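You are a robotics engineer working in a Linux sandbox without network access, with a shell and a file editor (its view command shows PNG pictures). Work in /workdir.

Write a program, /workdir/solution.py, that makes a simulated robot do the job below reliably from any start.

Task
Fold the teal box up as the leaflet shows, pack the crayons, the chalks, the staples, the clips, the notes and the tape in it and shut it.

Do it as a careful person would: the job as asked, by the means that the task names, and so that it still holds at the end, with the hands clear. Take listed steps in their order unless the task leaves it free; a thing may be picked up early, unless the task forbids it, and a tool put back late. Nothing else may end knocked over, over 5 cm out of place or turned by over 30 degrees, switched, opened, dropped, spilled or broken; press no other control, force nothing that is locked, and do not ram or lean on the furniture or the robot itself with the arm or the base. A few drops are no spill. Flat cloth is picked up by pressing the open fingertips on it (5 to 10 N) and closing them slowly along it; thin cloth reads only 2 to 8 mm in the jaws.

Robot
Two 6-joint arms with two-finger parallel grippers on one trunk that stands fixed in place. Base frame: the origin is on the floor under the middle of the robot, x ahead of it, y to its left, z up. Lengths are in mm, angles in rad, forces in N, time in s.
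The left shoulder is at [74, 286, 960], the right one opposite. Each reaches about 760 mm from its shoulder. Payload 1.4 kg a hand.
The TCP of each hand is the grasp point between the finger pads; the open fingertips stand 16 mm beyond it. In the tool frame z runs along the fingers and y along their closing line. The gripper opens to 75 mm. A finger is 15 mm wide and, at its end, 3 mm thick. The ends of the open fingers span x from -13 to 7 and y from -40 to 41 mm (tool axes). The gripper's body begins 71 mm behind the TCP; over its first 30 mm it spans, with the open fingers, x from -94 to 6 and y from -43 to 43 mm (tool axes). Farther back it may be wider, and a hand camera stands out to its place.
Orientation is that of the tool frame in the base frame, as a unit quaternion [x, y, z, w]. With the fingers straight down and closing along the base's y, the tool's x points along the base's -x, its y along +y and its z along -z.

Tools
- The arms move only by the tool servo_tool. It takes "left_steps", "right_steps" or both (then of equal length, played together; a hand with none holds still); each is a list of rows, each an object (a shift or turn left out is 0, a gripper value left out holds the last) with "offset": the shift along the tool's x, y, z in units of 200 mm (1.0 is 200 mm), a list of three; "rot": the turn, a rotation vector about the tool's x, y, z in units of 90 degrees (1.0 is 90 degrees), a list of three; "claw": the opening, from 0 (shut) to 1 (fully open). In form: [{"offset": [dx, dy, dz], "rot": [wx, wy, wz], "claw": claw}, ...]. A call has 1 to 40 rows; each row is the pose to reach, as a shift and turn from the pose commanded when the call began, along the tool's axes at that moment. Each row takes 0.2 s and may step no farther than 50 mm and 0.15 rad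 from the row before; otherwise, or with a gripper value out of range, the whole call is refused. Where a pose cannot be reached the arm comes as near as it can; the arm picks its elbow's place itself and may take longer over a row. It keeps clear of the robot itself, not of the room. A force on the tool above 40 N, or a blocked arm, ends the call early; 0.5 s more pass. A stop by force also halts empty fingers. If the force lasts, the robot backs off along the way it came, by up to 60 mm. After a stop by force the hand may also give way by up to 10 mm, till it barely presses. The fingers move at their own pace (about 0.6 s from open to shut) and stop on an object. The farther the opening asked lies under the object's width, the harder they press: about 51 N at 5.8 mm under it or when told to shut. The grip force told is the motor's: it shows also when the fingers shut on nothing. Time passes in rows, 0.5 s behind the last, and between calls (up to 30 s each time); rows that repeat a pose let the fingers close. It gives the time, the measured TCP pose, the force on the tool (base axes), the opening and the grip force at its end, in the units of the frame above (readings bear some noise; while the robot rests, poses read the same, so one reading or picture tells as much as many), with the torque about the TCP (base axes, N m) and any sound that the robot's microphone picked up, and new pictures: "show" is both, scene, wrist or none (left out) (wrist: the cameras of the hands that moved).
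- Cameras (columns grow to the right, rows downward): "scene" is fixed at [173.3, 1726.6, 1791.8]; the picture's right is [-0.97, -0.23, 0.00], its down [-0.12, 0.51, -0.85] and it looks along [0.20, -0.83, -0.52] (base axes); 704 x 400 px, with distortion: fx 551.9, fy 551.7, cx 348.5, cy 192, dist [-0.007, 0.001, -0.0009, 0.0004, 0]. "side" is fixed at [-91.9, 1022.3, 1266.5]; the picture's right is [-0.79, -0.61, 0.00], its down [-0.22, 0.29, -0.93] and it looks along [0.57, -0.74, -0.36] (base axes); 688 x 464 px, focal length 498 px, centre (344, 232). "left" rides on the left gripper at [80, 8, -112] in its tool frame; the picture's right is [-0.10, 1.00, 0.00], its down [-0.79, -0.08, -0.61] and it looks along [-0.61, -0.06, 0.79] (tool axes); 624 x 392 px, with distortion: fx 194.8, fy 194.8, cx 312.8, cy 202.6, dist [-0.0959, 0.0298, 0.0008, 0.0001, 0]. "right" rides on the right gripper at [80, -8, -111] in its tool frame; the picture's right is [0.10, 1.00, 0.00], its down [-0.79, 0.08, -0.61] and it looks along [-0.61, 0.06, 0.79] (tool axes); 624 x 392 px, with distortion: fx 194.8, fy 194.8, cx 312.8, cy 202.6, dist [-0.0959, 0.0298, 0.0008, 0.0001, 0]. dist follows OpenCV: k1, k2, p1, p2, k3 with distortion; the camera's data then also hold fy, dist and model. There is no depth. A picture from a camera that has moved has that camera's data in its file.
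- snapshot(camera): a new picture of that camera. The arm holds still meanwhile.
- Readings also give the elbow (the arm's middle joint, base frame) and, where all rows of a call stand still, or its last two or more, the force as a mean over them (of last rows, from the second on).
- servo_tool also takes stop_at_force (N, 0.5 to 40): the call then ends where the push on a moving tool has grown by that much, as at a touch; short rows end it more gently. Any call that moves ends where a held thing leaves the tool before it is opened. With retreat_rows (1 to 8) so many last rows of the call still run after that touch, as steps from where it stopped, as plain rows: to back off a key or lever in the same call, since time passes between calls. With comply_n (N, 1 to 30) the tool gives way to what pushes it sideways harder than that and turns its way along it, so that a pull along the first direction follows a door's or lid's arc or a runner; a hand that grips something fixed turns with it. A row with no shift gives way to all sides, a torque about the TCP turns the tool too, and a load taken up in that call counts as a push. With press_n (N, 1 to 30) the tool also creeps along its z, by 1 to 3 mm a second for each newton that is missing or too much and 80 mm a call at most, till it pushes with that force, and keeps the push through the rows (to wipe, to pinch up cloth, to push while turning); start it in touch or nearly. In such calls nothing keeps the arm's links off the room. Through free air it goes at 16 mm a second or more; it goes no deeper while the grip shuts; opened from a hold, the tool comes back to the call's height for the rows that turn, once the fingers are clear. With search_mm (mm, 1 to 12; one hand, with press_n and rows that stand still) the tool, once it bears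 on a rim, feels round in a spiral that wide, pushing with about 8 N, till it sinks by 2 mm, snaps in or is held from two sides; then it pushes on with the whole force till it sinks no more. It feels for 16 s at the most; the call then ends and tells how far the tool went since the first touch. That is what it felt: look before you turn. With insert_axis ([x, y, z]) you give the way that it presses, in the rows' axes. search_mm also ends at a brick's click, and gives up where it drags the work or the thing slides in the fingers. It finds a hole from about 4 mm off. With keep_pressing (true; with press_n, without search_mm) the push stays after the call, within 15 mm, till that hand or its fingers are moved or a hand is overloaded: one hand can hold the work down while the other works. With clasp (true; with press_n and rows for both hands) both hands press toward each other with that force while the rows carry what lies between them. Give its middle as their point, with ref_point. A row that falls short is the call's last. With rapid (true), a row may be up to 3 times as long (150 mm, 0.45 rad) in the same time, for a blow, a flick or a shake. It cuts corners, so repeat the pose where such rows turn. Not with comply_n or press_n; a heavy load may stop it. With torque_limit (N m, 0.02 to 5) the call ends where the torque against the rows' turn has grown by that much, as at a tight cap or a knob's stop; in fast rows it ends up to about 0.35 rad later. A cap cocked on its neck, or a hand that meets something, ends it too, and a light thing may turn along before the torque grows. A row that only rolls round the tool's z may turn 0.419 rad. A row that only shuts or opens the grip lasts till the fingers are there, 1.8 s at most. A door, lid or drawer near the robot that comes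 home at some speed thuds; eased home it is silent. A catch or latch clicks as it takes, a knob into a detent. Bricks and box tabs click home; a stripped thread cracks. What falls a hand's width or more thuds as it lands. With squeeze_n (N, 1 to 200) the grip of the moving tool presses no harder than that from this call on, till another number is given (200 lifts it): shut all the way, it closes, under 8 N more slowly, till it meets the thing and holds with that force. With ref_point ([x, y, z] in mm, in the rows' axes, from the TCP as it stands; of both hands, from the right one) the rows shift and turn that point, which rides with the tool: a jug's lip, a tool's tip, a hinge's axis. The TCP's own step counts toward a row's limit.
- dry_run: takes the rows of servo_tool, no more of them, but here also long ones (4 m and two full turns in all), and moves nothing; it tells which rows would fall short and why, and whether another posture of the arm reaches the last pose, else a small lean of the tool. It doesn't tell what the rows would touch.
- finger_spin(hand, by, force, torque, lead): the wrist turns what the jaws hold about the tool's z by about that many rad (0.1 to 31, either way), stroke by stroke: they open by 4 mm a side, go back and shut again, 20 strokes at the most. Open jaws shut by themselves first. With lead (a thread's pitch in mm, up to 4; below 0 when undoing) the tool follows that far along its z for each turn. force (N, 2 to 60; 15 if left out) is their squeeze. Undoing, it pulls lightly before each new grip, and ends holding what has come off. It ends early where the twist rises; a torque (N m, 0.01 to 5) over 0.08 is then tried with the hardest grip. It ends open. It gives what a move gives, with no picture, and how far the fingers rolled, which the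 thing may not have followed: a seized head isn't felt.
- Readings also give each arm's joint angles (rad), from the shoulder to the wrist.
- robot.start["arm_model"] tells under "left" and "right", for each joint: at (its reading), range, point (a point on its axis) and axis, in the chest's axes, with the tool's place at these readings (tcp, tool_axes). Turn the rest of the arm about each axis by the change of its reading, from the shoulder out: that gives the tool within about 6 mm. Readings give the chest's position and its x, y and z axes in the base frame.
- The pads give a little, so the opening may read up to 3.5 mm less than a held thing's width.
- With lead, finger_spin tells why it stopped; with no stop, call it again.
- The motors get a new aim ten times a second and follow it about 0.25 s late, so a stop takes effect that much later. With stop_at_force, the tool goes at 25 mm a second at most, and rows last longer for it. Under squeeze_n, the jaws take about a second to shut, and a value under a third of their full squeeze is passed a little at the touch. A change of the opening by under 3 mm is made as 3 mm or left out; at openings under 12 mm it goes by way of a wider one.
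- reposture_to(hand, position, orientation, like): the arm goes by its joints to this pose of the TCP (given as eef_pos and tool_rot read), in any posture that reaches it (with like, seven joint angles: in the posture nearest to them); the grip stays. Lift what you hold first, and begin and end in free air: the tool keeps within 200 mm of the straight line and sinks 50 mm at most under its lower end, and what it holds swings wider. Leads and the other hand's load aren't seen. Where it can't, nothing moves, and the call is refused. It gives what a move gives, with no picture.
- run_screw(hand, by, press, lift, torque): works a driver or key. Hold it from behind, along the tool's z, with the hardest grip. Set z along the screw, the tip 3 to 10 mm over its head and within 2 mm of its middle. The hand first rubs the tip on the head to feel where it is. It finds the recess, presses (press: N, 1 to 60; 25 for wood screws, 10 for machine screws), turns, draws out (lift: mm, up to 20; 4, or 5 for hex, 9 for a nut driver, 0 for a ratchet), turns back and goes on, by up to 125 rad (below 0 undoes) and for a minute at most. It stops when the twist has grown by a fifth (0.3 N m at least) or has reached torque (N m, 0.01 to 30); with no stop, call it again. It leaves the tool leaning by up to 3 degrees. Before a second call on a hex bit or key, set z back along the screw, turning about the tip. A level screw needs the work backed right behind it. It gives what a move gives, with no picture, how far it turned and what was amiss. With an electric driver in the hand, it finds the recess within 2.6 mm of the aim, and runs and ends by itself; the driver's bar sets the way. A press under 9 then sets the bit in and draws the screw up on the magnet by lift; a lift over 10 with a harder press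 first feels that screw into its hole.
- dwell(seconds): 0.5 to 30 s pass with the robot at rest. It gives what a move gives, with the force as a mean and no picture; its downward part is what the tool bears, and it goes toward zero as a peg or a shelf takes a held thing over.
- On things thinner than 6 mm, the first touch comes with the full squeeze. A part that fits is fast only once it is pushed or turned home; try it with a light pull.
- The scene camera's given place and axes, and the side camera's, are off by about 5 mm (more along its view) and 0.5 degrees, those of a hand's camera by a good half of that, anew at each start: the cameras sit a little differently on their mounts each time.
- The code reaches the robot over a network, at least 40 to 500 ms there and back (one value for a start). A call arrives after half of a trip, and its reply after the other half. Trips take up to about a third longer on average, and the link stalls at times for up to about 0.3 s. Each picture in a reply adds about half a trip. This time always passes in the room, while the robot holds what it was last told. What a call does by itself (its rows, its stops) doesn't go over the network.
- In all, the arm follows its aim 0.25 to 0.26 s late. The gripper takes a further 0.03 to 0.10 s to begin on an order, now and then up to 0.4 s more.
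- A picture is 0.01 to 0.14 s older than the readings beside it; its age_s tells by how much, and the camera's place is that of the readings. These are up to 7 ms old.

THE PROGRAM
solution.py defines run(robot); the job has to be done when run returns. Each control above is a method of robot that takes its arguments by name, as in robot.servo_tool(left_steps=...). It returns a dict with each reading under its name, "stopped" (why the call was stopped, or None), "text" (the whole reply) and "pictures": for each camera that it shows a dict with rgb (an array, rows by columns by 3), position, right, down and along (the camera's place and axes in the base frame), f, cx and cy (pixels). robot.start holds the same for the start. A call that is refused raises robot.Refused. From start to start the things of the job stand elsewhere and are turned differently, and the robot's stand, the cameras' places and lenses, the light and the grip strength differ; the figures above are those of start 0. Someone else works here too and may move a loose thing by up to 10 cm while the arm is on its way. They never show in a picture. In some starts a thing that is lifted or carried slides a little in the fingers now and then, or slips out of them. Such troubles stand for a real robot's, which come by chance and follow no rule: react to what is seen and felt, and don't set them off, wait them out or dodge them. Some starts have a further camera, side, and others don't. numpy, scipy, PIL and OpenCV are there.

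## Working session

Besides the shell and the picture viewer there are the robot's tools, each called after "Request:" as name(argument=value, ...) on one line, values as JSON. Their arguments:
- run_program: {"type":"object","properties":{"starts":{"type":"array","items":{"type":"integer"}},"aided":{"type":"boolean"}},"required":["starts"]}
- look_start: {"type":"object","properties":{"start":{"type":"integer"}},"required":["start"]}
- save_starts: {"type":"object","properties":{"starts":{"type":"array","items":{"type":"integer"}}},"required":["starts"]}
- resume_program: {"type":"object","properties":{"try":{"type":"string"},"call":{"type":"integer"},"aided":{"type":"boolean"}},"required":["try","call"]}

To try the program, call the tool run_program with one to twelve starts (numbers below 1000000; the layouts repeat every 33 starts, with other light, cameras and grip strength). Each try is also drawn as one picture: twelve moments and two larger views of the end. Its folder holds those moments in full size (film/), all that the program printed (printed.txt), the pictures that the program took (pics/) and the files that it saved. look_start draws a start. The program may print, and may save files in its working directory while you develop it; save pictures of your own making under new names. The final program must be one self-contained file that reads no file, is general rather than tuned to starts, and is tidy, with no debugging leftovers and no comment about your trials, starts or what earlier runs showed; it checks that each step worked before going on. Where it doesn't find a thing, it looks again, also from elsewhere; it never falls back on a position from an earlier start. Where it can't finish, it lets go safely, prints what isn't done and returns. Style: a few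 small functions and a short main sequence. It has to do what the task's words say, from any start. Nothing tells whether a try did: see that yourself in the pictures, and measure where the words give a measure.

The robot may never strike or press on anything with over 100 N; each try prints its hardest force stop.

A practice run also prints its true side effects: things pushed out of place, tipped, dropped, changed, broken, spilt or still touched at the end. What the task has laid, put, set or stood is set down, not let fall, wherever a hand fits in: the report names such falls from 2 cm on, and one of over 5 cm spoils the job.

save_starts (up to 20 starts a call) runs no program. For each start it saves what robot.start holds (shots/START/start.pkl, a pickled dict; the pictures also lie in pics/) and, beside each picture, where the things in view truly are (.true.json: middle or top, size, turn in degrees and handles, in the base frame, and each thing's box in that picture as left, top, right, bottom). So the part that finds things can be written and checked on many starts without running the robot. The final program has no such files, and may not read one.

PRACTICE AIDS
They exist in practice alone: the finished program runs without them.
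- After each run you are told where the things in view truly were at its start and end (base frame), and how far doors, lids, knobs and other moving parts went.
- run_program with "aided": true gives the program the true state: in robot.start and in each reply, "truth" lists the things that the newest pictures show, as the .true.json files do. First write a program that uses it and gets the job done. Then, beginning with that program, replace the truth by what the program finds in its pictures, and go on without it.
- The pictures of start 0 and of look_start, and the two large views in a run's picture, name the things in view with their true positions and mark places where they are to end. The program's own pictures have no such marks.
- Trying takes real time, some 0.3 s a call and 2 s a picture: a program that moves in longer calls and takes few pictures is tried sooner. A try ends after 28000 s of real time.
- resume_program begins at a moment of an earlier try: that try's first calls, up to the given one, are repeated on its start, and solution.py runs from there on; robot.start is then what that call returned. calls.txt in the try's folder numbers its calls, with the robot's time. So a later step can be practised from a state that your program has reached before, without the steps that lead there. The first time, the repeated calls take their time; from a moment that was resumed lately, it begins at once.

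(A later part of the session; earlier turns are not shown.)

```bash
cd /workdir; ls; ls runs; wc -l src/*.py dbg.py; cat solution.py
```

```text
__pycache__
cal1.pkl
cal1.py
cal2.py
dbg.py
dv.py
ex_ear.py
feas.py
kin.py
kin0.py
kp.py
lay.py
lay2.py
mk.py
mock.py
mont.py
outl.pkl
outl.py
pics
runs
shots
sol.py
solution.py
src
start0
t1.py
up.py
v
xl.py
003_start0
004_start23
004_start31
005_start23
006_start23
007_start23
008_start23
009_start23
010_start23
011_start23
012_start15
013_start15
014_start15
015_start15
016_start15
017_start15
018_start15
019_start15
020_start15
021_start15
022_start15
023_start15
023_start21
023_start9
024_start15
024_start21
025_start15
026_start15
027_start15
028_start15
   83 src/a_geom.py
   73 src/b_view.py
  159 src/c_box.py
  204 src/d_arm.py
  112 src/e_look.py
  122 src/f_fold.py
   73 src/g_tray.py
    2 src/z_dev.py
   52 dbg.py
  880 total
import sys; sys.path.insert(0,'/workdir')
from dbg import *
def run(robot):
    job=begin(robot,('027_start15',94)); arm=job.left
    fold_ears(job,'front'); mark(job)
    park(job,job.right)
    name='wall top'; way,cost=choose_crease(arm,job.frame,name,(-20,0,20),45); print(way.hinge,way.flip,way.pitch,cost)
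    pry(job,arm,way); look(job,arm,[{name:a} for a in (0,20)]); mark(job)
    if job.angles[name]>8:
        fold_over(job,arm,way,178); look(job,arm,[{name:a,'inner wall':b} for a,b in ((45,45),(80,10),(50,10))]); mark(job)
```

```bash
cd /workdir; cat src/a_geom.py src/b_view.py src/c_box.py
```

```text
"""Fold a mailer box up from its flat blank, pack six things in it and shut it.

Lengths are in mm, forces in N and angles in degrees (joints in rad).  The box frame lies on the table under the
middle of the box's floor, with y toward the lid.  The hands' cameras measure the box before and after each step.
"""
import collections
import itertools

import cv2
import numpy as np
from numpy.linalg import inv, norm
from scipy.ndimage import map_coordinates
from scipy.optimize import least_squares, minimize
from scipy.spatial.transform import Rotation

X, Y, Z = np.eye(3)
TABLE = 740.0


class Failed(Exception):
    """A step did not work, even when tried again."""


# ---------------------------------------------------------------- geometry

def rot(vector):
    return cv2.Rodrigues(np.asarray(vector, float))[0]


def rotvec(matrix):
    return Rotation.from_matrix(matrix).as_rotvec()


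def pose(matrix=np.eye(3), point=(0, 0, 0)):
    result = np.eye(4)
    result[:3, :3], result[:3, 3] = matrix, point
    return result


def shift(x, y, z):
    return pose(point=(x, y, z))


def turn(axis, angle, about=(0, 0, 0)):
    matrix = rot(np.multiply(axis, np.radians(angle)))
    return pose(matrix, about - matrix @ about)


def apply(frame, points):
    return np.asarray(points, float) @ frame[:3, :3].T + frame[:3, 3]


def blend(a, b, part):
    return pose(a[:3, :3] @ rot(rotvec(a[:3, :3].T @ b[:3, :3]) * part), a[:3, 3] + (b[:3, 3] - a[:3, 3]) * part)


def apart(a, b):
    """The distance and the angle between two poses."""
    return norm(a[:3, 3] - b[:3, 3]), np.degrees(norm(rotvec(a[:3, :3].T @ b[:3, :3])))


def on_table(x, y, yaw):
    return shift(x, y, TABLE) @ turn(Z, yaw)


def heading(vector):
    return np.degrees(np.arctan2(vector[1], vector[0]))


def place_of(frame):
    return np.array([frame[0, 3], frame[1, 3], heading(frame[:, 0])])


def wrap(angle):
    return (angle + 180) % 360 - 180


def cos_sin(angle):
    return np.cos(np.radians(angle)), np.sin(np.radians(angle))


def unit(vectors):
    return vectors / np.maximum(norm(vectors, axis=-1, keepdims=True), 1e-9)
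# ---------------------------------------------------------------- pictures

class View:
    """A picture with its lens and its camera's pose."""

    def __init__(self, picture):
        axes = np.array([picture['right'], picture['down'], picture['along']], float).T
        self.pose = pose(Rotation.from_matrix(axes).as_matrix(), picture['position'])
        self.focal = np.array([picture['f'], picture.get('fy', picture['f'])])
        self.centre = np.array([picture['cx'], picture['cy']])
        self.dist = np.array(picture.get('dist', np.zeros(5)), float)
        self.rgb = cv2.GaussianBlur(np.asarray(picture['rgb'], np.float32), (0, 0), 0.8)
        red, green, blue = cv2.split(self.rgb)
        self.tint = green - red
        self.purity = self.tint / (green + red + 8)
        self.teal = (self.purity > 0.22) & (blue > 0.65 * green) & (blue < 1.45 * green)
        self.clear = np.ones(self.teal.shape, np.uint8)

    def project(self, points):
        """Pixels of points given in the camera's frame."""
        flat = np.clip(points[..., :2] / np.maximum(points[..., 2:], 1e-3), -3, 3)
        x, y = flat[..., 0], flat[..., 1]
        k1, k2, p1, p2, k3 = self.dist
        r = x * x + y * y
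        gain = 1 + r * (k1 + r * (k2 + r * k3))
        bent = [x * gain + 2 * p1 * x * y + p2 * (r + 2 * x * x), y * gain + 2 * p2 * x * y + p1 * (r + 2 * y * y)]
        return np.stack(bent, -1) * self.focal + self.centre

    def rays(self, pixels):
        flat = ((np.asarray(pixels, float) - self.centre) / self.focal).reshape(-1, 1, 2)
        flat = cv2.undistortPointsIter(flat, np.eye(3), self.dist, None, None, (cv2.TERM_CRITERIA_COUNT, 12, 0))[:, 0]
        return np.c_[flat, np.ones(len(flat))]

    def on_plane(self, pixels, height):
        """Where the pixels' rays meet a level plane."""
        rays = self.rays(pixels) @ self.pose[:3, :3].T
        return self.pose[:3, 3] + rays * ((height - self.pose[2, 3]) / np.minimum(rays[:, 2:], -1e-3))

    def outline(self, points, along, outward):
        """Pixels of outline points and the outward normals there."""
        pixels = self.project(points)
        normals = unit(self.project(points + along) - pixels)[:, ::-1] * [1, -1]
        return pixels, normals * np.sign(((self.project(points + outward) - pixels) * normals).sum(1))[:, None]


def sample(image, pixels, order=1):
    return map_coordinates(image, [pixels[..., 1], pixels[..., 0]], order=order, output=np.float32)


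def find_edges(image, pixels, normals, reach, gate=None):
    """Seek along each normal where the image falls most steeply; give that pixel and the fall."""
    steps = np.arange(-reach - 1, reach + 1.01, 0.5)
    spots = pixels[:, None] + normals[:, None] * steps[:, None]
    fall = sample(image, spots - normals[:, None]) - sample(image, spots + normals[:, None])
    allowed = 1 if gate is None else gate(spots - 2 * normals[:, None], spots + 2 * normals[:, None])
    best = (fall * allowed * (1 - 0.5 * (steps / reach) ** 2))[:, 2:-2].argmax(1) + 2
    rows = np.arange(len(pixels))
    near = best[:, None] + np.arange(-2, 3)
    weights = np.maximum(fall[rows[:, None], near], 0) ** 3 + 1e-9
    offsets = (steps[near] * weights).sum(1) / weights.sum(1)
    return pixels + normals * offsets[:, None], (fall * allowed)[rows, best]


def settle(misses, start, slack, scale):
    """Robust least squares on pixel misses, each unknown held near zero within its slack; gives its spread too."""
    x = np.array(start, float)
    for _ in range(3):
        miss = misses(x)
        slopes = np.array([(misses(x + 0.01 * step) - miss) / 0.01 for step in np.eye(len(x))])
        weighted = slopes / (1 + (miss / scale) ** 2) / (2 * scale) ** 2
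        spread = inv(weighted @ slopes.T + np.diag(slack ** -2.0))
        x = x - spread @ (weighted @ miss + x / slack ** 2)
    return x, np.sqrt(np.diag(spread))
# ---------------------------------------------------------------- the box and how it is seen

CARD = 3.0


def mirrored(half):
    return half + [(-x, y) for x, y in reversed(half)]


def blank():
    """The panels: name -> parent, outward direction, distance of the hinge, outline."""
    panels = {
        'floor': (None, Y, 0, mirrored([(106.5, -74), (106.5, 74)])),
        'front wall': ('floor', -Y, 74, mirrored([(106.5, -119.1), (106.5, -74)])),
        'wall top': ('front wall', -Y, 119.1, mirrored([(103.9, -125.9), (103.9, -119.1)])),
        'inner wall': ('wall top', -Y, 125.9, mirrored(
            [(42, -169), (42, -172), (77, -172), (77, -169), (101.3, -169), (103.7, -125.9)])),
        'back wall': ('floor', Y, 74, mirrored([(106.5, 74), (106.5, 118.8)])),
        'lid': ('back wall', Y, 118.8, mirrored([(102.3, 118.8), (102.3, 257)])),
        'tuck': ('lid', Y, 257, mirrored([(97.8, 257), (85.4, 294.1)]))}
    right = {
        'side': ('floor', X, 106.5, [(106.5, -70.7), (152, -70.7), (152, 70.7), (106.5, 70.7)]),
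        'front ear': ('side', -Y, 70.7, [(109.5, -70.7), (109.5, -129.4), (140, -129.4), (150, -109.7), (150, -70.7)]),
        'back ear': ('side', Y, 70.7, [(150, 70.7), (150, 103.6), (140, 123.3), (109.5, 123.3), (109.5, 70.7)]),
        'wing': ('lid', X, 102.3, [(102.3, 126), (112, 130.5), (121, 137), (130.5, 149.5), (139.2, 166.8),
                                   (139.2, 236), (102.3, 251.2)])}
    for side, sign in (('right ', 1), ('left ', -1)):
        for name, (parent, outward, hinge, outline) in right.items():
            panels[side + name] = (side + parent if parent == 'side' else parent, outward * [sign, 1, 1], hinge,
                                   [(sign * x, y) for x, y in outline[::sign]])
    return panels


PANELS = blank()
NAMES = list(PANELS)
SLOTS = [[(x, -70), (x, -65), (x + 36.5, -65), (x + 36.5, -70)] for x in (-77.5, 41)]


def panel_map():
    """Which panel lies where in the flat blank, in cells of a quarter millimetre."""
    cells = np.full((2000, 1300), 255, np.uint8)
    for index, outline in [*enumerate(panel[3] for panel in PANELS.values()), *((255, slot) for slot in SLOTS)]:
        cv2.fillPoly(cells, [np.int32((np.add(outline, [162, 190]) * 4).round())], index)
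    return cells


def rim_points():
    """Points along the panels' rims in the flat blank: their panels, places and directions."""
    found = []
    for index, outline in [*enumerate(panel[3] for panel in PANELS.values()), *((0, slot) for slot in SLOTS)]:
        corners = np.c_[outline, np.full(len(outline), CARD / 2)]
        for a, b in zip(corners, np.roll(corners, -1, 0)):
            count = int(norm(b - a) / 5) if norm(b - a) > 9 else 0
            found += [(index, a + (b - a) * (k + 0.5) / count, unit(b - a)) for k in range(count)]
    return map(np.array, zip(*found))


PANEL_MAP = panel_map()
RIM_PANEL, RIM_POINT, RIM_ALONG = rim_points()


def panel_frames(angles):
    """For each panel, the pose that takes it from the flat blank to its place in the box frame."""
    frames = {None: np.eye(4)}
    for name, (parent, outward, hinge, _) in PANELS.items():
        axis = [outward[1], -outward[0], 0]
        frames[name] = frames[parent] @ turn(axis, angles[name], outward * hinge + Z * CARD / 2)
    return np.array([frames[name] for name in NAMES])


def carried(frames, points, weight=1):
    return np.einsum('nij,nj->ni', frames[:, :3, :3], points) + weight * frames[:, :3, 3]


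def cast(frames, rays):
    """For rays from the frames' origin: the depth at which each meets the card, and whether on a teal face."""
    depth, teal = np.full(len(rays), np.inf), np.zeros(len(rays), bool)
    for index, back in enumerate(inv(frames)):
        eye, local = back[:3, 3], rays @ back[:3, :3].T
        for layer, level in enumerate(np.linspace(0, CARD, 3)[::-1 if eye[2] > CARD / 2 else 1]):
            reach = (level - eye[2]) / (local[:, 2] + 1e-9)
            cells = np.clip((eye[:2] + local[:, :2] * reach[:, None] + [162, 190]) * 4 + 0.5, 0, [1299, 1999])
            hit = (PANEL_MAP[cells[:, 1].astype(int), cells[:, 0].astype(int)] == index) & (reach > 0) & (reach < depth)
            depth[hit], teal[hit] = reach[hit], layer == 0 and abs(eye[2] - CARD / 2) > CARD / 2
    return depth, teal


def visible_rim(view, frames):
    """The rim points where a teal face should be seen to end: panels, places in the blank, pixels, normals."""
    facing = np.sign(inv(frames)[:, 2, 3] - CARD / 2)[RIM_PANEL]
    flat, own = RIM_POINT + np.outer(facing, Z) * CARD / 2, frames[RIM_PANEL]
    points = carried(own, flat)
    pixels, normals = view.outline(points, carried(own, RIM_ALONG, 0), carried(own, np.cross(RIM_ALONG, Z), 0))
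    depth, inside = cast(frames, view.rays(pixels - 1.5 * normals))
    outside = cast(frames, view.rays(pixels + normals))[1]
    good = inside & ~outside & (abs(depth - points[:, 2]) < 10) & (points[:, 2] > 30)
    good &= sample(view.clear, pixels, 0) > 0
    return RIM_PANEL[good], flat[good], pixels[good], normals[good]


def fit_box(view, frame, angles, loose, reaches, pivot, tilt=1.5):
    """Fit the box's pose and its loose angles (name -> slack) to the teal edges.

    Gives the pose, the angles, the spreads of the unknowns and the share of the expected edges that was found.
    """
    def state(x):
        moved = frame @ shift(*(pivot + x[3:6])) @ pose(rot(np.radians(x[:3]))) @ shift(*-pivot)
        return moved, {**angles, **{name: angles[name] + change for name, change in zip(loose, x[6:])}}

    def frames_of(x):
        moved, bent = state(x)
        return inv(view.pose) @ moved @ panel_frames(bent)

    def gate(inner, outer):
        purity = sample(view.purity, inner)
        return ((purity > 0.22) & (sample(view.purity, outer) < 0.7 * purity)
                & (sample(view.clear, outer, 0) > 0))

    slack = np.r_[tilt, tilt, 10, 30, 30, 5 * tilt, list(loose.values())]
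    x, spread, share = 0 * slack, slack, 0
    for reach in reaches:
        panels, flat, pixels, normals = visible_rim(view, frames_of(x))
        edges, fall = find_edges(view.tint, pixels, normals, reach, gate)
        good = fall > 4
        if good.sum() < 25:
            return frame, angles, slack, 0

        def misses(x):
            return ((view.project(carried(frames_of(x)[panels], flat)) - edges) * normals).sum(1)[good]

        x, spread = settle(misses, x, slack, reach / 4)
        share = (abs(misses(x)) < 1.2).sum() / len(good)
    return *state(x), spread, share


def teal_match(view, frame, angles, pixels, rays):
    """How well the card, folded like this, explains which of the pixels are teal."""
    expected = cast(inv(view.pose) @ frame @ panel_frames(angles), rays)[1]
    return np.where(view.teal[pixels[:, 1], pixels[:, 0]], 1, -1)[expected].sum()


def search_box(views, angles, places):
    """The place on the table (x, y, yaw), at or near one of those given, where the card covers most teal."""
    rows, columns = np.mgrid[20:2000:56, 20:1300:56].reshape(2, -1)
    owner = PANEL_MAP[rows, columns]
    flat = np.c_[columns / 4 - 162, rows / 4 - 190, 0 * rows + CARD / 2][owner < 255]
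    points = carried(panel_frames(angles)[owner[owner < 255]], flat)
    maps = [cv2.GaussianBlur(np.float32(view.teal * 1.3 - 0.3) * view.clear, (0, 0), 2) for view in views]

    def cover(place):
        return sum(sample(image, view.project(apply(inv(view.pose) @ on_table(*place), points))).mean()
                   for view, image in zip(views, maps)) / len(views)

    tries = [minimize(lambda place: -cover(place), start, method='Nelder-Mead',
                      options={'initial_simplex': start + np.vstack([np.zeros(3), np.diag([20, 20, 10])]),
                               'xatol': 0.5, 'fatol': 1})
             for start in np.array(sorted(places, key=cover)[-6:], float)]
    best = min(tries, key=lambda result: result.fun)
    return best.x, -best.fun
```

```bash
cd /workdir; cat src/d_arm.py src/e_look.py
```

```text
# ---------------------------------------------------------------- the arms

JOINTS = [0, 1, 3, 4, 5, 6]
STIFFNESS = np.array([80, 80, 80, 10, 10, 10]) * 1e3         # N mm per rad
STICTION = np.array([4.5, 13, 10, 9, 7.5, 7.5]) / 1e3        # rad by which a joint trails its command
FINGER_END, JAWS = 16.0, 75.0
FINGER_OUTLINE = np.array([(-27.1, 0, -28), (-6.8, 0, -2), (5.2, 0, 0), (5.2, 3.1, 0), (5, 5.6, -14), (5, 8.7, -30)])
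FINGER = np.array([(x, y, z) for xs, ys, z in (((-7, 5), (0, 3), 0), ((-70, 6), (0, 20), -76)) for x in xs for y in ys])
BODY = np.array(list(itertools.product((-94, 8), (-45, 45), (-74, -150))))
CAMERA = np.array(list(itertools.product((55, 105), (-30, 30), (-111, -151))))

Aim = collections.namedtuple('Aim', 'pose gap push', defaults=(None, None, (0, 0, 0)))


def hand_parts(gap):
    """The corners of the fingers, the gripper's body and the camera, in the frame of the fingertips."""
    return [(FINGER + Y * gap / 2) * [1, side, 1] for side in (1, -1)] + [BODY, CAMERA]


def pointing(point, yaw, pitch=0, roll=0):
    """The fingertips at a point, pointing down and by pitch toward yaw."""
    return pose(Rotation.from_euler('ZYZ', [yaw, 180 - pitch, roll], degrees=True).as_matrix(), point)


class Arm:
    """One arm: its kinematics, what was learnt of its errors and what it was last told.  Poses are the fingertips'."""

    def __init__(self, start, name):
        model = start['arm_model'][name]
        chest = np.round(start['chest position'], -1)
        self.name = name
        self.axes = unit(np.array(model['axis'])[JOINTS])
        self.pivots = np.array(model['point'])[JOINTS] + chest
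        self.rest = np.array(model['at'])[JOINTS]
        self.low, self.high = np.array(model['range'])[JOINTS].T
        tool = Rotation.from_matrix(np.array(model['tool_axes']).T).as_matrix()
        self.home = pose(tool, model['tcp'] + chest) @ shift(0, 0, FINGER_END)
        self.shoulder = np.r_[self.pivots[0, :2], self.pivots[1, 2]]
        self.offsets, self.drift = np.zeros(6), np.zeros(6)
        self.gap = JAWS
        self.note(start)
        self.restart(start)
        self.mount = inv(self.command @ shift(0, 0, FINGER_END)) @ View(start['pictures'][name]).pose

    def note(self, reply):
        self.read = np.array(reply[self.name + '_joint angles'])[JOINTS]
        self.opening = reply[self.name + '_opening']
        self.force = np.array(reply[self.name + '_wrist_force'])

    def restart(self, reply):
        """Go on from the measured pose, as the robot does after a stop."""
        self.command = pose(Rotation.from_quat(reply[self.name + '_tool_rot']).as_matrix(), reply[self.name + '_eef_pos'])
        self.joints, self.lead, self.push = self.read, np.zeros(6), np.zeros(3)
        self.goal = self.tip()

    def forward(self, joints):
        """The nominal pose at these joints, and how its point moves with each."""
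        frame, axes, pivots = np.eye(4), [], []
        for axis, pivot, angle in zip(self.axes, self.pivots, np.degrees(joints - self.rest)):
            axes.append(frame[:3, :3] @ axis)
            pivots.append(apply(frame, pivot))
            frame = frame @ turn(axis, angle, pivot)
        frame = frame @ self.home
        return frame, np.cross(axes, frame[:3, 3] - pivots)

    def tip(self, joints=None):
        return self.forward((self.read if joints is None else joints) + self.offsets)[0]

    def solve(self, poses):
        """The joints for each of the poses, and how much room each leaves to the arm's limits (rad)."""
        sign, upper, fore, bend = np.sign(self.axes[0, 2]), 264.0, 252.2, 0.2402
        across, along = poses[..., :3, 0], poses[..., :3, 2]
        wrist = poses[..., :3, 3] - 44 * across - (166.4 + FINGER_END) * along - self.shoulder
        out = unit(wrist * [1, 1, 0])
        slope = np.arctan2((along * out).sum(-1), along[..., 2]) % (2 * np.pi)
        normal = out * np.cos(slope)[..., None] - Z * np.sin(slope)[..., None]
        radius = norm(wrist[..., :2], axis=-1) - 20 - 74 * np.sin(slope)
        height = wrist[..., 2] - 74 * np.cos(slope)
        stretch = (radius ** 2 + height ** 2 - upper ** 2 - fore ** 2) / (2 * upper * fore)
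        elbow = np.arccos(np.clip(stretch, -1, 1))
        lift = np.arctan2(radius, height) - np.arctan2(fore * np.sin(elbow), upper + fore * np.cos(elbow))
        roll = np.arctan2((across * np.cross(along, normal)).sum(-1), (across * normal).sum(-1))
        joints = np.stack([sign * np.arctan2(out[..., 1], out[..., 0]), lift, elbow + bend, slope - lift - elbow - bend,
                           np.arccos(sign * (along * np.cross(Z, out)).sum(-1)), sign * roll], -1) - self.offsets
        room = np.minimum(joints - self.low, self.high - joints).min(-1)
        return joints, np.minimum(room, 2 * (0.98 - stretch))

    def nearest(self, target):
        """The joints for a pose, the hand leaning and rolling just as much as it takes to get there."""
        leans = np.radians(np.r_[0:70:0.25, 0:-50:-0.25])
        poses = np.repeat(target[None], len(leans), 0)
        side = unit(np.cross(target[:3, 3] - self.shoulder, Z))
        poses[:, :3, :3] = Rotation.from_rotvec(np.outer(leans, side)).as_matrix() @ target[:3, :3]
        for _ in range(2):
            roll = self.solve(poses)[0][:, 5]
            excess = (roll - np.clip(roll, self.low[5] + 0.04, self.high[5] - 0.04)) * np.sign(self.axes[0, 2])
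            poses[:, :3, :3] = poses[:, :3, :3] @ Rotation.from_rotvec(np.outer(-excess, Z)).as_matrix()
        joints, room = self.solve(poses)
        return np.clip(joints[np.argmin(abs(leans) + 1e3 * np.maximum(0.02 - room, 0))], self.low, self.high)

    def line(self, aims, step):
        """Rows of joints, gap and push that go straight from aim to aim, by step mm at a time."""
        rows = []
        for target, gap, push in aims:
            target, push = self.goal if target is None else target, np.array(push, float)
            self.gap = self.gap if gap is None else gap
            distance, angle = apart(self.goal, target)
            count = int(np.ceil(max(distance / step, angle / min(7, 0.6 * step), norm(push - self.push) / 3, 1)))
            rows += [(self.nearest(blend(self.goal, target, part)), self.gap, self.push + (push - self.push) * part)
                     for part in np.arange(1, count + 1) / count]
            self.goal, self.push = target, push
        return rows

    def swing(self, target, gap=None):
        """Rows that go to a pose joint by joint, never lower than at either end."""
        ends = np.array([self.joints, self.nearest(target)])
        self.goal, self.push, self.gap = self.tip(ends[1]), np.zeros(3), self.gap if gap is None else gap
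        heights = [self.tip(joints)[2, 3] for joints in ends]
        count = int(np.ceil(max(apart(self.tip(ends[0]), self.goal)[0] / 35, np.ptp(ends, axis=0).max() / 0.11, 1)))
        rows = []
        for part in np.arange(1, count + 1) / count:
            joints = ends[0] + (ends[1] - ends[0]) * part
            sag = heights[0] + (heights[1] - heights[0]) * part - self.tip(joints)[2, 3]
            rows.append((self.nearest(shift(0, 0, sag) @ self.tip(joints)) if sag > 1 else joints, self.gap, self.push))
        return rows

    def order(self, joints, push):
        """The pose to command so that the soft joints come to these angles and press with this force."""
        self.lead = np.clip(self.lead + 3 * (joints - self.joints), -STICTION, STICTION)
        self.joints = joints
        asked = joints + self.lead + self.drift + self.forward(joints)[1] @ push / STIFFNESS
        return self.forward(np.clip(asked, self.low + 0.006, self.high - 0.006))[0] @ shift(0, 0, -FINGER_END)

    def view(self, picture):
        """The hand camera's picture, placed by the corrected kinematics and with the hand itself masked."""
        view = View(picture)
        view.pose = self.tip() @ self.mount
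        for corners in hand_parts(self.opening)[:3]:
            cv2.fillConvexPoly(view.clear, cv2.convexHull(np.int32(view.project(apply(inv(self.mount), corners)))), 0)
        view.clear = cv2.erode(view.clear, np.ones((7, 7), np.uint8), borderValue=0)
        return view

    def fit_mount(self, views):
        """Correct the camera's place on the hand by where the open fingers show in these pictures."""
        dark = -np.mean([view.rgb.max(2) for view in views], 0)
        corners = FINGER_OUTLINE + Y * self.opening / 2
        pieces = [(a + (b - a) * part, unit(b - a)) for a, b in zip(corners, corners[1:])
                  for part in (np.linspace(0.15, 0.85, 6) if norm(b - a) > 5 else [0.5])]
        points, along = (np.vstack([part, part * [1, -1, 1]]) for part in map(np.array, zip(*pieces)))
        points, along, change = apply(inv(self.mount), points), along @ self.mount[:3, :3], np.zeros(3)
        outward = np.cross(unit(points), along) * np.repeat([-1, 1], len(pieces))[:, None]
        for reach in (12, 8, 4, 2):
            pixels, normals = views[0].outline(points - change, along, outward)
            edges, fall = find_edges(dark, pixels, normals, reach)
            change = settle(lambda x: ((views[0].project(points - x) - edges) * normals).sum(1)[fall > 6],
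                            change, np.full(3, 4.0), reach / 8)[0]
        self.mount = self.mount @ shift(*change)


class Rig:
    """Both arms, moved through the robot's calls."""

    def __init__(self, robot):
        self.robot = robot
        self.left, self.right = self.arms = [Arm(robot.start, name) for name in ('left', 'right')]

    def play(self, tracks, **options):
        """Play each arm's rows together; tells whether they ran to their end."""
        count = max(map(len, tracks.values()))
        orders, last = [], {arm: arm.command for arm in tracks}
        for index in range(count):
            rows = {arm: rows[min(index, len(rows) - 1)] for arm, rows in tracks.items()}
            ahead = {arm: arm.order(joints, push) for arm, (joints, _, push) in rows.items()}
            pieces = 1 + int(max(max(np.divide(apart(last[arm], ahead[arm]), (48, 8.2))) for arm in tracks))
            orders += [{arm: (blend(last[arm], ahead[arm], (k + 1) / pieces), rows[arm][1]) for arm in tracks}
                       for k in range(pieces)]
            last = ahead
        for index in range(0, len(orders), 40):
            batch, steps = orders[index:index + 40], {}
            for arm in tracks:
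                moves = [(inv(arm.command) @ order[arm][0], order[arm][1]) for order in batch]
                steps[arm.name + '_steps'] = [
                    {'offset': list(move[:3, 3] / 200), 'rot': list(rotvec(move[:3, :3]) / (np.pi / 2)),
                     'claw': float(np.clip(gap / JAWS, 0, 1))} for move, gap in moves]
                arm.command = batch[-1][arm][0]
            reply = self.robot.servo_tool(**steps, **options)
            for arm in self.arms:
                arm.note(reply)
            if 'now the measured one' in reply['text'] or 'out of reach' in reply['text']:
                for arm in self.arms:
                    arm.restart(reply)
                return False
        return True

    def move(self, arm, aims, step=25, **options):
        return self.play({arm: arm.line(aims, step)}, **options)

    def travel(self, arm, target, gap=None):
        return self.play({arm: arm.swing(target, gap)})

    def picture(self, arm):
        """What a hand's camera sees once the arm has come to rest."""
        arm.note(self.robot.dwell(seconds=0.5))
        return arm.view(self.robot.snapshot(camera=arm.name)['pictures'][arm.name])
# ---------------------------------------------------------------- looking at the box

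class Job(Rig):
    """The rig with what is known of the box and its surroundings."""

    def __init__(self, robot):
        super().__init__(robot)
        self.frame = None
        self.angles = dict.fromkeys(NAMES, 0.0)

    def local(self, arm):
        """An arm's fingertips in the box frame."""
        return inv(self.frame) @ arm.tip()

    def aims(self, poses, gap=None, down=0):
        return [Aim(self.frame @ local, gap, -down * Z) for local in poses]

    def from_shoulder(self, arm, point, pitch=0, roll=0):
        """The pose in the box frame at a point of it, leaning away from the arm's shoulder."""
        return pointing(point, heading(point - apply(inv(self.frame), arm.shoulder)), pitch, roll)


def measure(job, arm, view, guesses=({},), tilt=1.0):
    """Update the box's pose and angles from a view, trying each guess at the angles; tells whether it showed."""
    pixels = np.argwhere(view.clear[::3, ::3])[:, ::-1] * 3
    rays, pivot, start = view.rays(pixels), job.local(arm)[:3, 3], place_of(job.frame)
    for attempt in range(2):
        fits = []
        for guess in guesses:
            angles = {**job.angles, **guess}
            loose = {**{name: 3 for name in NAMES if angles[name] > 4}, **dict.fromkeys(guess, 15)}
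            place = start
            if attempt:
                around = itertools.product(range(-120, 121, 30), range(-120, 121, 30), range(-36, 37, 12))
                place = search_box([view], angles, start + np.array(list(around)))[0]
            fits.append(fit_box(view, on_table(*place), angles, loose, (24, 16, 8, 4, 2), pivot, tilt))
        frame, angles, spread, share = max(fits, key=lambda fit: teal_match(view, *fit[:2], pixels, rays))
        if share > 0.6 and spread[3:6].max() < 3:
            job.frame, job.angles = frame, angles
            return True
    return False


def overview(job, arm, guesses=({},), tilt=1.0):
    """Look at the whole box from above, from one place after another till it shows."""
    for point, pitch, roll in (((0, 0, 170), 15, 0), ((0, 0, 250), 25, 50), ((0, 0, 250), 25, -50)):
        job.travel(arm, job.frame @ job.from_shoulder(arm, np.array(point), pitch, roll))
        if measure(job, arm, job.picture(arm), guesses, tilt):
            return
    raise Failed('the box was lost from sight')


def look(job, arm, guesses=({},)):
    """Measure the box from where the hand is, or else from above; tells by how much it was off there."""
    here, before = arm.goal, job.frame
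    if not measure(job, arm, job.picture(arm), guesses):
        job.move(arm, [Aim(shift(0, 0, 80) @ here)])
        overview(job, arm, guesses)
        job.travel(arm, shift(0, 0, 80) @ here)
        return np.inf
    return norm(apply(job.frame @ inv(before), here[:3, 3]) - here[:3, 3])


def park(job, arm):
    side = np.sign(arm.shoulder[1])
    job.travel(arm, pointing(arm.shoulder + [210, 90 * side, -20], 20 * side))


def find_blank(job):
    """Find the flat blank in the first pictures, or else in new ones from above the table."""
    pictures = job.robot.start['pictures']
    views = [arm.view(pictures[arm.name]) for arm in job.arms]
    views += [View(picture) for name, picture in pictures.items() if name not in ('left', 'right')]
    places = list(itertools.product(range(250, 650, 50), range(-400, 500, 50), range(0, 360, 20)))
    for yaw in (-25, 0, -50, None):
        place, cover = search_box(views, job.angles, places)
        if cover > 0.4:
            job.frame = on_table(*place)
            return
        if yaw is not None:
            job.travel(job.left, pointing(job.left.shoulder + apply(turn(Z, yaw), [330, 0, 40]), yaw, 25))
            views = [job.picture(job.left)]
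    raise Failed('the box was not found')


def calibrate(job):
    """Learn both cameras' mounts and both arms' joint offsets from pictures of the flat blank."""
    seen = []
    for arm, side in zip(job.arms, (1, -1)):
        views = []
        for back, height, pitch, roll in ((0, 170, 15, 0), (20, 110, 10, 60), (0, 100, 40, 10), (60, 120, 10, -60)):
            point = Z * height + back * unit(apply(inv(job.frame), arm.shoulder) * [1, 1, 0])
            job.travel(arm, job.frame @ job.from_shoulder(arm, point, pitch, roll * side), JAWS)
            views.append(job.picture(arm))
            if measure(job, arm, views[-1], tilt=4):
                seen.append((arm, arm.read, inv(job.frame) @ views[-1].pose, place_of(job.frame)))
                job.frame = on_table(*place_of(job.frame))
        arm.fit_mount(views)
        park(job, arm)
    if any(sum(sight[0] is arm for sight in seen) < 2 for arm in job.arms):
        return False

    def misses(x):
        job.left.offsets, job.right.offsets = x[:6] / 20, x[6:12] / 20
        pairs = [(arm.tip(read), on_table(*x[12:]) @ camera @ inv(arm.mount)) for arm, read, camera, _ in seen]
        return np.concatenate([x[:12]] + [np.r_[(a - b)[:3, 3], 200 * rotvec(a[:3, :3] @ b[:3, :3].T)] for a, b in pairs])

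    best = least_squares(misses, np.r_[np.zeros(12), seen[0][3]], loss='soft_l1', f_scale=2).x
    job.frame, worst = on_table(*best[12:]), abs(misses(best)[12:]).max()
    for arm in job.arms:
        arm.goal = arm.tip(arm.joints)
    return worst < 6
```

```bash
cd /workdir; cat src/f_fold.py src/g_tray.py src/z_dev.py dbg.py
```

```text
# ---------------------------------------------------------------- creasing a flap with one hand

def clearance(poses, gap):
    """How far the hand's body stays above the table in each of the poses."""
    corners = np.vstack([BODY, CAMERA] + [finger[4:] for finger in hand_parts(gap)[:2]])
    return (poses[..., 2:3, :3] @ corners.T + poses[..., 2:3, 3:]).min((-1, -2)) - TABLE


class Crease:
    """A way for the jaws to stand across a hinge: one finger on the flat card, the other beyond the flap's edge."""

    def __init__(self, name, along, flip, pitch, most):
        _, self.outward, distance, outline = PANELS[name]
        self.length = max(np.dot(outline, self.outward[:2])) - distance
        if name == 'wall top':
            self.length = 169 - distance
        self.hinge = self.outward * distance + abs(np.cross(Z, self.outward)) * along
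        self.name, self.flip, self.pitch, self.most = name, flip, pitch, most

    def pose(self, inside, lean, gap, height=0):
        """The inner fingertip this far inside the hinge, the hand leaning inward over it."""
        cos, sin = cos_sin(lean)
        span, across = self.outward * cos + Z * sin, self.flip * np.cross(self.outward, Z)
        along = self.outward * sin - Z * cos
        axes = np.array([across, np.cross(along, across), along]).T @ turn(Y, -self.pitch)[:3, :3]
        corner = axes[:, 0] * (5 if self.pitch > 0 else -7 if self.pitch < 0 else 0)
        return pose(axes, self.hinge - self.outward * inside + Z * (CARD + height) + span * gap / 2 - corner)

    def stance(self, inside, angle, depth):
        """The lean and the gap at which the outer finger holds the flap at this angle, its edge that far up the pad."""
        cos, sin = cos_sin(angle)
        edge = np.array([inside + self.length * cos, self.length * sin - CARD / 2])
        face = edge - 9 * np.array([cos, sin]) + CARD / 2 * np.array([sin, -cos])
        lean = heading(edge) - np.degrees(np.arcsin(min(depth / norm(edge), 1)))
        lean = np.clip(min(max(lean, angle - 90), heading(face)), -3, self.most)
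        crossing = (inside * sin + CARD) / np.sin(np.radians(angle - lean)) if angle > 90 + lean else 0
        return lean, max(edge @ cos_sin(lean), crossing)


def choose_crease(arm, frame, name, spots, most):
    """The way to stand across a hinge that suits the arm best, and its cost."""
    ways = [Crease(name, along, flip, pitch, most) for along in spots for flip in (1, -1) for pitch in range(-20, 46, 5)]
    poses = frame @ np.array([[way.pose(20, lean, 50) for lean in (-3, most / 2, most)] for way in ways])
    room = arm.solve(poses)[1].min(1)
    costs = (np.array([abs(way.pitch) for way in ways]) + 40 * np.maximum(0.3 - room, 0)
             + 1e3 * np.maximum(0.08 - room, 0) + 10 * np.maximum(10 - clearance(poses, 50).min(1), 0))
    return ways[costs.argmin()], costs.min()


def hover(job, arm, local, gap, height=60):
    """Bring the hand over a pose in the box frame and measure the box from there till it stays put."""
    for _ in range(4):
        job.travel(arm, job.frame @ shift(0, 0, height) @ local, gap)
        if look(job, arm) < 12:
            return
    raise Failed('the box does not lie still')


def stand(job, arm, way, inside, lean, gap, press):
    """Set the inner finger down on the card and press."""
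    hover(job, arm, way.pose(inside, lean, gap), gap, 45)
    job.move(arm, job.aims([way.pose(inside, lean, gap, 10)]))
    job.move(arm, job.aims([way.pose(inside, lean, gap)]) + job.aims([way.pose(inside, lean, gap)], down=press), step=4)


def let_go(job, arm, way, inside, angle, depth):
    """Let the flap spring back from this angle and lift the hand off it."""
    back = [way.stance(inside, part, depth) for part in np.linspace(angle, spring_back(angle), 5)]
    job.move(arm, [Aim(job.frame @ way.pose(inside, lean, gap + 2), gap + 2, -5 * Z) for lean, gap in back])
    lean, gap = back[-1][0], min(back[-1][1] + 14, JAWS)
    job.move(arm, job.aims([way.pose(inside, lean, gap)], gap) + job.aims(
        [way.pose(inside, lean, gap, 6), way.pose(inside, lean, gap) @ shift(0, 0, -45), way.pose(20, 10, gap, 65)]))


def spring_back(angle):
    return max(0.6 * (angle - 15), 0)


def pry(job, arm, way):
    """Break a flat flap's crease: nip its cut edge against the finger on the card and rock the hand inward."""
    gap, press = way.length + 14.5, 18
    stand(job, arm, way, 9, -3, gap, press)
    job.move(arm, job.aims([way.pose(9, -3, gap - 5)] * 6, 0, press), squeeze_n=24)
    job.move(arm, job.aims([way.pose(9, lean, gap - 6) for lean in np.linspace(4, 32, 5)], 0, press))
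    job.move(arm, job.aims([way.pose(9, way.most, gap - 7)], 0, press), squeeze_n=12)
    trace(job, arm, 'pry')
    let_go(job, arm, way, 9, 1.15 * way.most, 2)
    return spring_back(1.15 * way.most)


def fold_over(job, arm, way, end):
    """Stand one finger on the card and carry the raised flap over with the other, like a pair of compasses."""
    start, press = job.angles[way.name], 24
    depth = min(way.length * cos_sin(start)[1], 24)
    inside = max(spot for spot in range(10, 50) if way.stance(spot, start, depth)[1] < JAWS - 5)
    lean, gap = way.stance(inside, start, depth)
    if way.length - inside * cos_sin(way.most)[1] > depth + 5:
        end = next(angle for angle in range(int(start), 180) if way.stance(inside, angle, depth)[0] >= way.most)
    print('  inside', inside, 'depth', round(depth), 'end', end)
    stand(job, arm, way, inside, lean, JAWS, press)
    job.move(arm, job.aims([way.pose(inside, lean, gap)] * 4, gap - 6, press), squeeze_n=8)
    for first, last, squeeze in ((start, min(end, 110), 8), (110, end, 16)):
        if last > first:
            stances = [way.stance(inside, angle, depth) for angle in np.r_[first:last:6, [last] * 3]]
            job.move(arm, [Aim(job.frame @ way.pose(inside, lean, gap), max(gap - 6, 0), -press * Z)
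                           for lean, gap in stances], squeeze_n=squeeze)
            trace(job, arm, f'fold {last} {stances[-1][0]:.0f} {stances[-1][1]:.0f}')
    let_go(job, arm, way, inside, end, depth)
    return spring_back(end)


def crease(job, name, spots, end, wanted, most=50):
    """Bend a flap of the flat card over so far that it comes to rest at the wanted angle or beyond."""
    arm = job.left
    for _ in range(3):
        way, cost = choose_crease(arm, job.frame, name, spots, most)
        print(way.hinge, way.flip, way.pitch, cost)
        start = job.angles[name]
        hoped = pry(job, arm, way) if start < 8 else fold_over(job, arm, way, end)
        look(job, arm, [{name: angle} for angle in (start, (start + hoped) / 2, hoped)])
        if job.angles[name] >= wanted:
            return
# ---------------------------------------------------------------- two-handed folds

BALLS = np.array([(0, 0, -8, 9), (-12, 0, -35, 22), (-30, 0, -70, 42), (-10, 0, -115, 52), (-60, 0, -115, 52),
                  (80, 0, -130, 38), (-44, 0, -185, 48), (-44, 0, -250, 52)], float)


def balls_at(poses):
    """The middles of the balls that stand for a hand, in each of the poses."""
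    return np.swapaxes(poses[..., :3, :3] @ BALLS[:, :3].T + poses[..., :3, 3:], -1, -2)


def hold(job, arm, others, rows):
    """Press the box's floor down with shut fingers, as far as may be from the other hand in its poses."""
    wanted = [job.frame @ job.from_shoulder(arm, np.array([x, y, CARD]), 0) @ turn(X, tilt) @ turn(Y, -pitch) @ turn(Z, roll)
              for x in (-60, -30, 0, 30, 60) for y in rows for tilt in (-20, 0, 20) for pitch in (10, 25, 40)
              for roll in (-45, 0, 45)]
    poses = np.array([arm.tip(arm.nearest(spot)) for spot in wanted if arm.solve(spot)[1] > -0.6])
    mine = balls_at(poses)
    apart_ = norm(mine[:, :, None, None] - balls_at(job.frame @ np.array(others)), axis=-1)
    hands = (apart_ - BALLS[:, 3, None, None] - BALLS[:, 3]).min((1, 2, 3))
    rim = apply(job.frame, carried(panel_frames(job.angles)[RIM_PANEL], RIM_POINT))
    walls = (norm(mine[:, :, None] - rim[rim[:, 2] > TABLE + 10], axis=-1) - BALLS[:, 3, None]).min((1, 2))
    room = np.minimum(arm.solve(poses)[1], arm.solve(shift(0, 0, -40) @ poses)[1])
    score = np.minimum(hands, 50) + 4 * np.minimum(walls - 8, 0) + 60 * np.minimum(room, 0.3) + 20 * -poses[:, 2, 2]
    best = score.argmax()
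    spot = poses[best]
    print('  hold', (inv(job.frame) @ spot)[:3, 3], spot[:3, 2].round(2), hands[best].round(), walls[best].round(), room[best].round(2))
    job.travel(arm, shift(0, 0, 90) @ spot, 0)
    job.move(arm, [Aim(shift(0, 0, 10) @ spot)])
    job.move(arm, [Aim(spot), Aim(spot, None, -13 * Z)], step=4, squeeze_n=200)


def lift_off(job, arm):
    job.move(arm, [Aim(), Aim(shift(0, 0, 8) @ arm.goal), Aim(shift(0, 0, 100) @ arm.goal)])


def ear_path(job, arm, name, end):
    """The poses in which shut fingers behind an ear sweep it round to this angle."""
    side, outward = PANELS[name][:2]
    sign, paths = PANELS[side][1][0], []
    for fin in (1, -1):
        path = []
        for angle in np.linspace(-22, end, 13):
            frame = panel_frames({**job.angles, side: 84, name: angle})[NAMES.index(name)]
            point = apply(frame, X * sign * 121 + outward * 114 - Z * 4)
            path.append(job.frame @ pointing(point, heading(fin * frame[:3, :3] @ outward)))
        reached = [arm.tip(arm.nearest(spot)) for spot in path]
        paths.append((sum(apart(a, b)[1] for a, b in zip(path, reached)), [inv(job.frame) @ spot for spot in reached]))
    return min(paths, key=lambda path: path[0])[1]


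def fold_ears(job, end):
    """Fold both ears at one end in, each with the hand on its side while the other hand holds the floor."""
    for arm, holder in (job.arms, job.arms[::-1]):
        name = f'{arm.name} {end} ear'
        path = ear_path(job, arm, name, 135)
        park(job, holder)
        hover(job, arm, path[0], 0, 70)
        hold(job, holder, path, (10, 30, 50) if end == 'front' else (-30, -10, 10))
        job.move(arm, job.aims(path), step=15)
        trace(job, arm, 'ear')
        job.move(arm, job.aims(path[:5:-1] + [shift(0, 0, 70) @ path[6]]))
        lift_off(job, holder)
        park(job, holder)
        look(job, arm, [{name: angle} for angle in (10, 40, 70)])


def straddle(along, flip, outer, inner):
    """The pose with the fingertips at two points (y, z) across the front wall, and the gap between them."""
    span = np.r_[0, np.subtract(outer, inner)]
    across = flip * -X
    down = np.cross(-X, unit(span)) * -1
    return pose(np.array([across, np.cross(down, across), down]).T, np.r_[along, np.add(outer, inner) / 2]), norm(span)
def trace(*args):
    pass
from sol import *
import sol
np.set_printoptions(precision=1,suppress=True,linewidth=200)
def overlay(v,frame,angles,sc=1.5,text=''):
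    im=np.ascontiguousarray(cv2.resize(np.clip(v.rgb*1.5*(.7+.3*v.clear[...,None]),0,255).astype(np.uint8),None,fx=sc,fy=sc,interpolation=cv2.INTER_CUBIC)[:,:,::-1])
    for u in visible_rim(v,inv(v.pose)@frame@panel_frames(angles))[2]: cv2.circle(im,tuple(np.int32(((u+.5)*sc-.5)*8)),8,(0,0,255),-1,cv2.LINE_AA,3)
    cv2.putText(im,text,(5,20),0,.7,(0,255,255),2); return im
import pickle,time,sys
class Proxy:
    """counts calls, keeps truth"""
    def __init__(s,rb,n=0,T=None): s.rb=rb; s.start=rb.start; s.Refused=rb.Refused; s.n=n; s.T=T or {}; s.fresh={}; s.note(rb.start)
    def note(s,r):
        s.r=r
        if r.get('truth'): s.fresh={t['name'].replace('teal box ',''):t for t in r['truth']}; s.T.update(s.fresh)
    def __getattr__(s,f):
        def call(**k):
            r=getattr(s.rb,f)(**k); s.n+=1; s.note(r)
            ex=[l for l in r['text'].split('\n') if l and not l.startswith(('left_','right_','chest','time_s','left joints','right joints','stops so far'))]
            if f=='servo_tool' and (ex or r['stopped']): print('  !',s.n,[e[:150] for e in ex])
            return r
        return call
    def ang(s):
        b=s.fresh.get('teal box'); sh=lambda k:''.join(w[0] for w in k.split()) if ' ' in k else k
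        return ' '.join(f"{sh(k)}:{t['now']:.0f}" for k,t in s.fresh.items() if abs(t.get('now',0))>=1)+(f" box {b['centre'][0]:.0f},{b['centre'][1]:.0f},{b['centre'][2]:.0f} {b['yaw']:.0f} t{b['tilt']:.0f}" if b else '')
Job.__getstate__=lambda s:{k:v for k,v in s.__dict__.items() if k!='robot'}
SH=lambda k:''.join(w[0] for w in k.split()) if ' ' in k else k
_fit=sol.fit_box; LAST={}
def fit_box_(*a,**k):
    r=_fit(*a,**k); LAST[id(r[0])]=r; return r
sol.fit_box=fit_box_
_measure=sol.measure
def measure_(job,arm,view,*a,**k):
    before=job.frame; LAST.clear(); ok=_measure(job,arm,view,*a,**k); rb=job.robot; r=LAST.get(id(job.frame)) or list(LAST.values())[-1]
    p=arm.tip()[:3,3]; d=apply(job.frame@inv(before),p)-p
    if VERB[0] or not ok: print(f"{rb.n} see{arm.name[0]} {'ok' if ok else 'BAD'} {r[3]:.2f} d{d}",*[f'{SH(k)}:{v:.0f}' for k,v in r[1].items() if abs(v)>2],'|',rb.ang())
    cv2.imwrite(f'k_{rb.n:03d}_{arm.name}.jpg',overlay(view,r[0],r[1],1,f'{rb.n} see')); pickle.dump((view.pose,np.packbits(view.clear),before,r,dict(rb.T),arm.tip()),open(f'm_{rb.n:03d}.pkl','wb'))
    return ok
sol.measure=measure=measure_; VERB=[1]
def keep(rb,cam,tag):
    r=rb.snapshot(camera=cam); im=np.ascontiguousarray(np.clip(r['pictures'][cam]['rgb'][:,:,::-1]*1.5,0,255).astype(np.uint8)); cv2.putText(im,f'{rb.n} {tag}',(5,20),0,.7,(0,255,255),2); cv2.imwrite(f'k_{rb.n:03d}_{cam}.jpg',im)
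def trace(job,arm,tag,cam=None):
    rb=job.robot
    if TRACE[0]: keep(rb,cam or arm.name,tag)
    print(rb.n,tag,arm.name[0],job.local(arm)[:3,3],'F',arm.force@job.frame[:3,:3],'o',arm.opening,rb.ang() if TRACE[0] else '')
sol.trace=trace; TRACE=[1]
def mark(job,tag=''):
    rb=job.robot; pickle.dump((job,rb.n,rb.T),open(f'st_{rb.n}.pkl','wb')); print(f'== {rb.n} {tag}')
def begin(robot,src=None):
    if not src: return Job(Proxy(robot))
    job,n,T=pickle.load(open(f'/workdir/runs/{src[0]}/st_{src[1]}.pkl','rb')); job.robot=Proxy(robot,n,T)
    if type(robot).__name__=='Mock': robot.sync(job)
    return job
```

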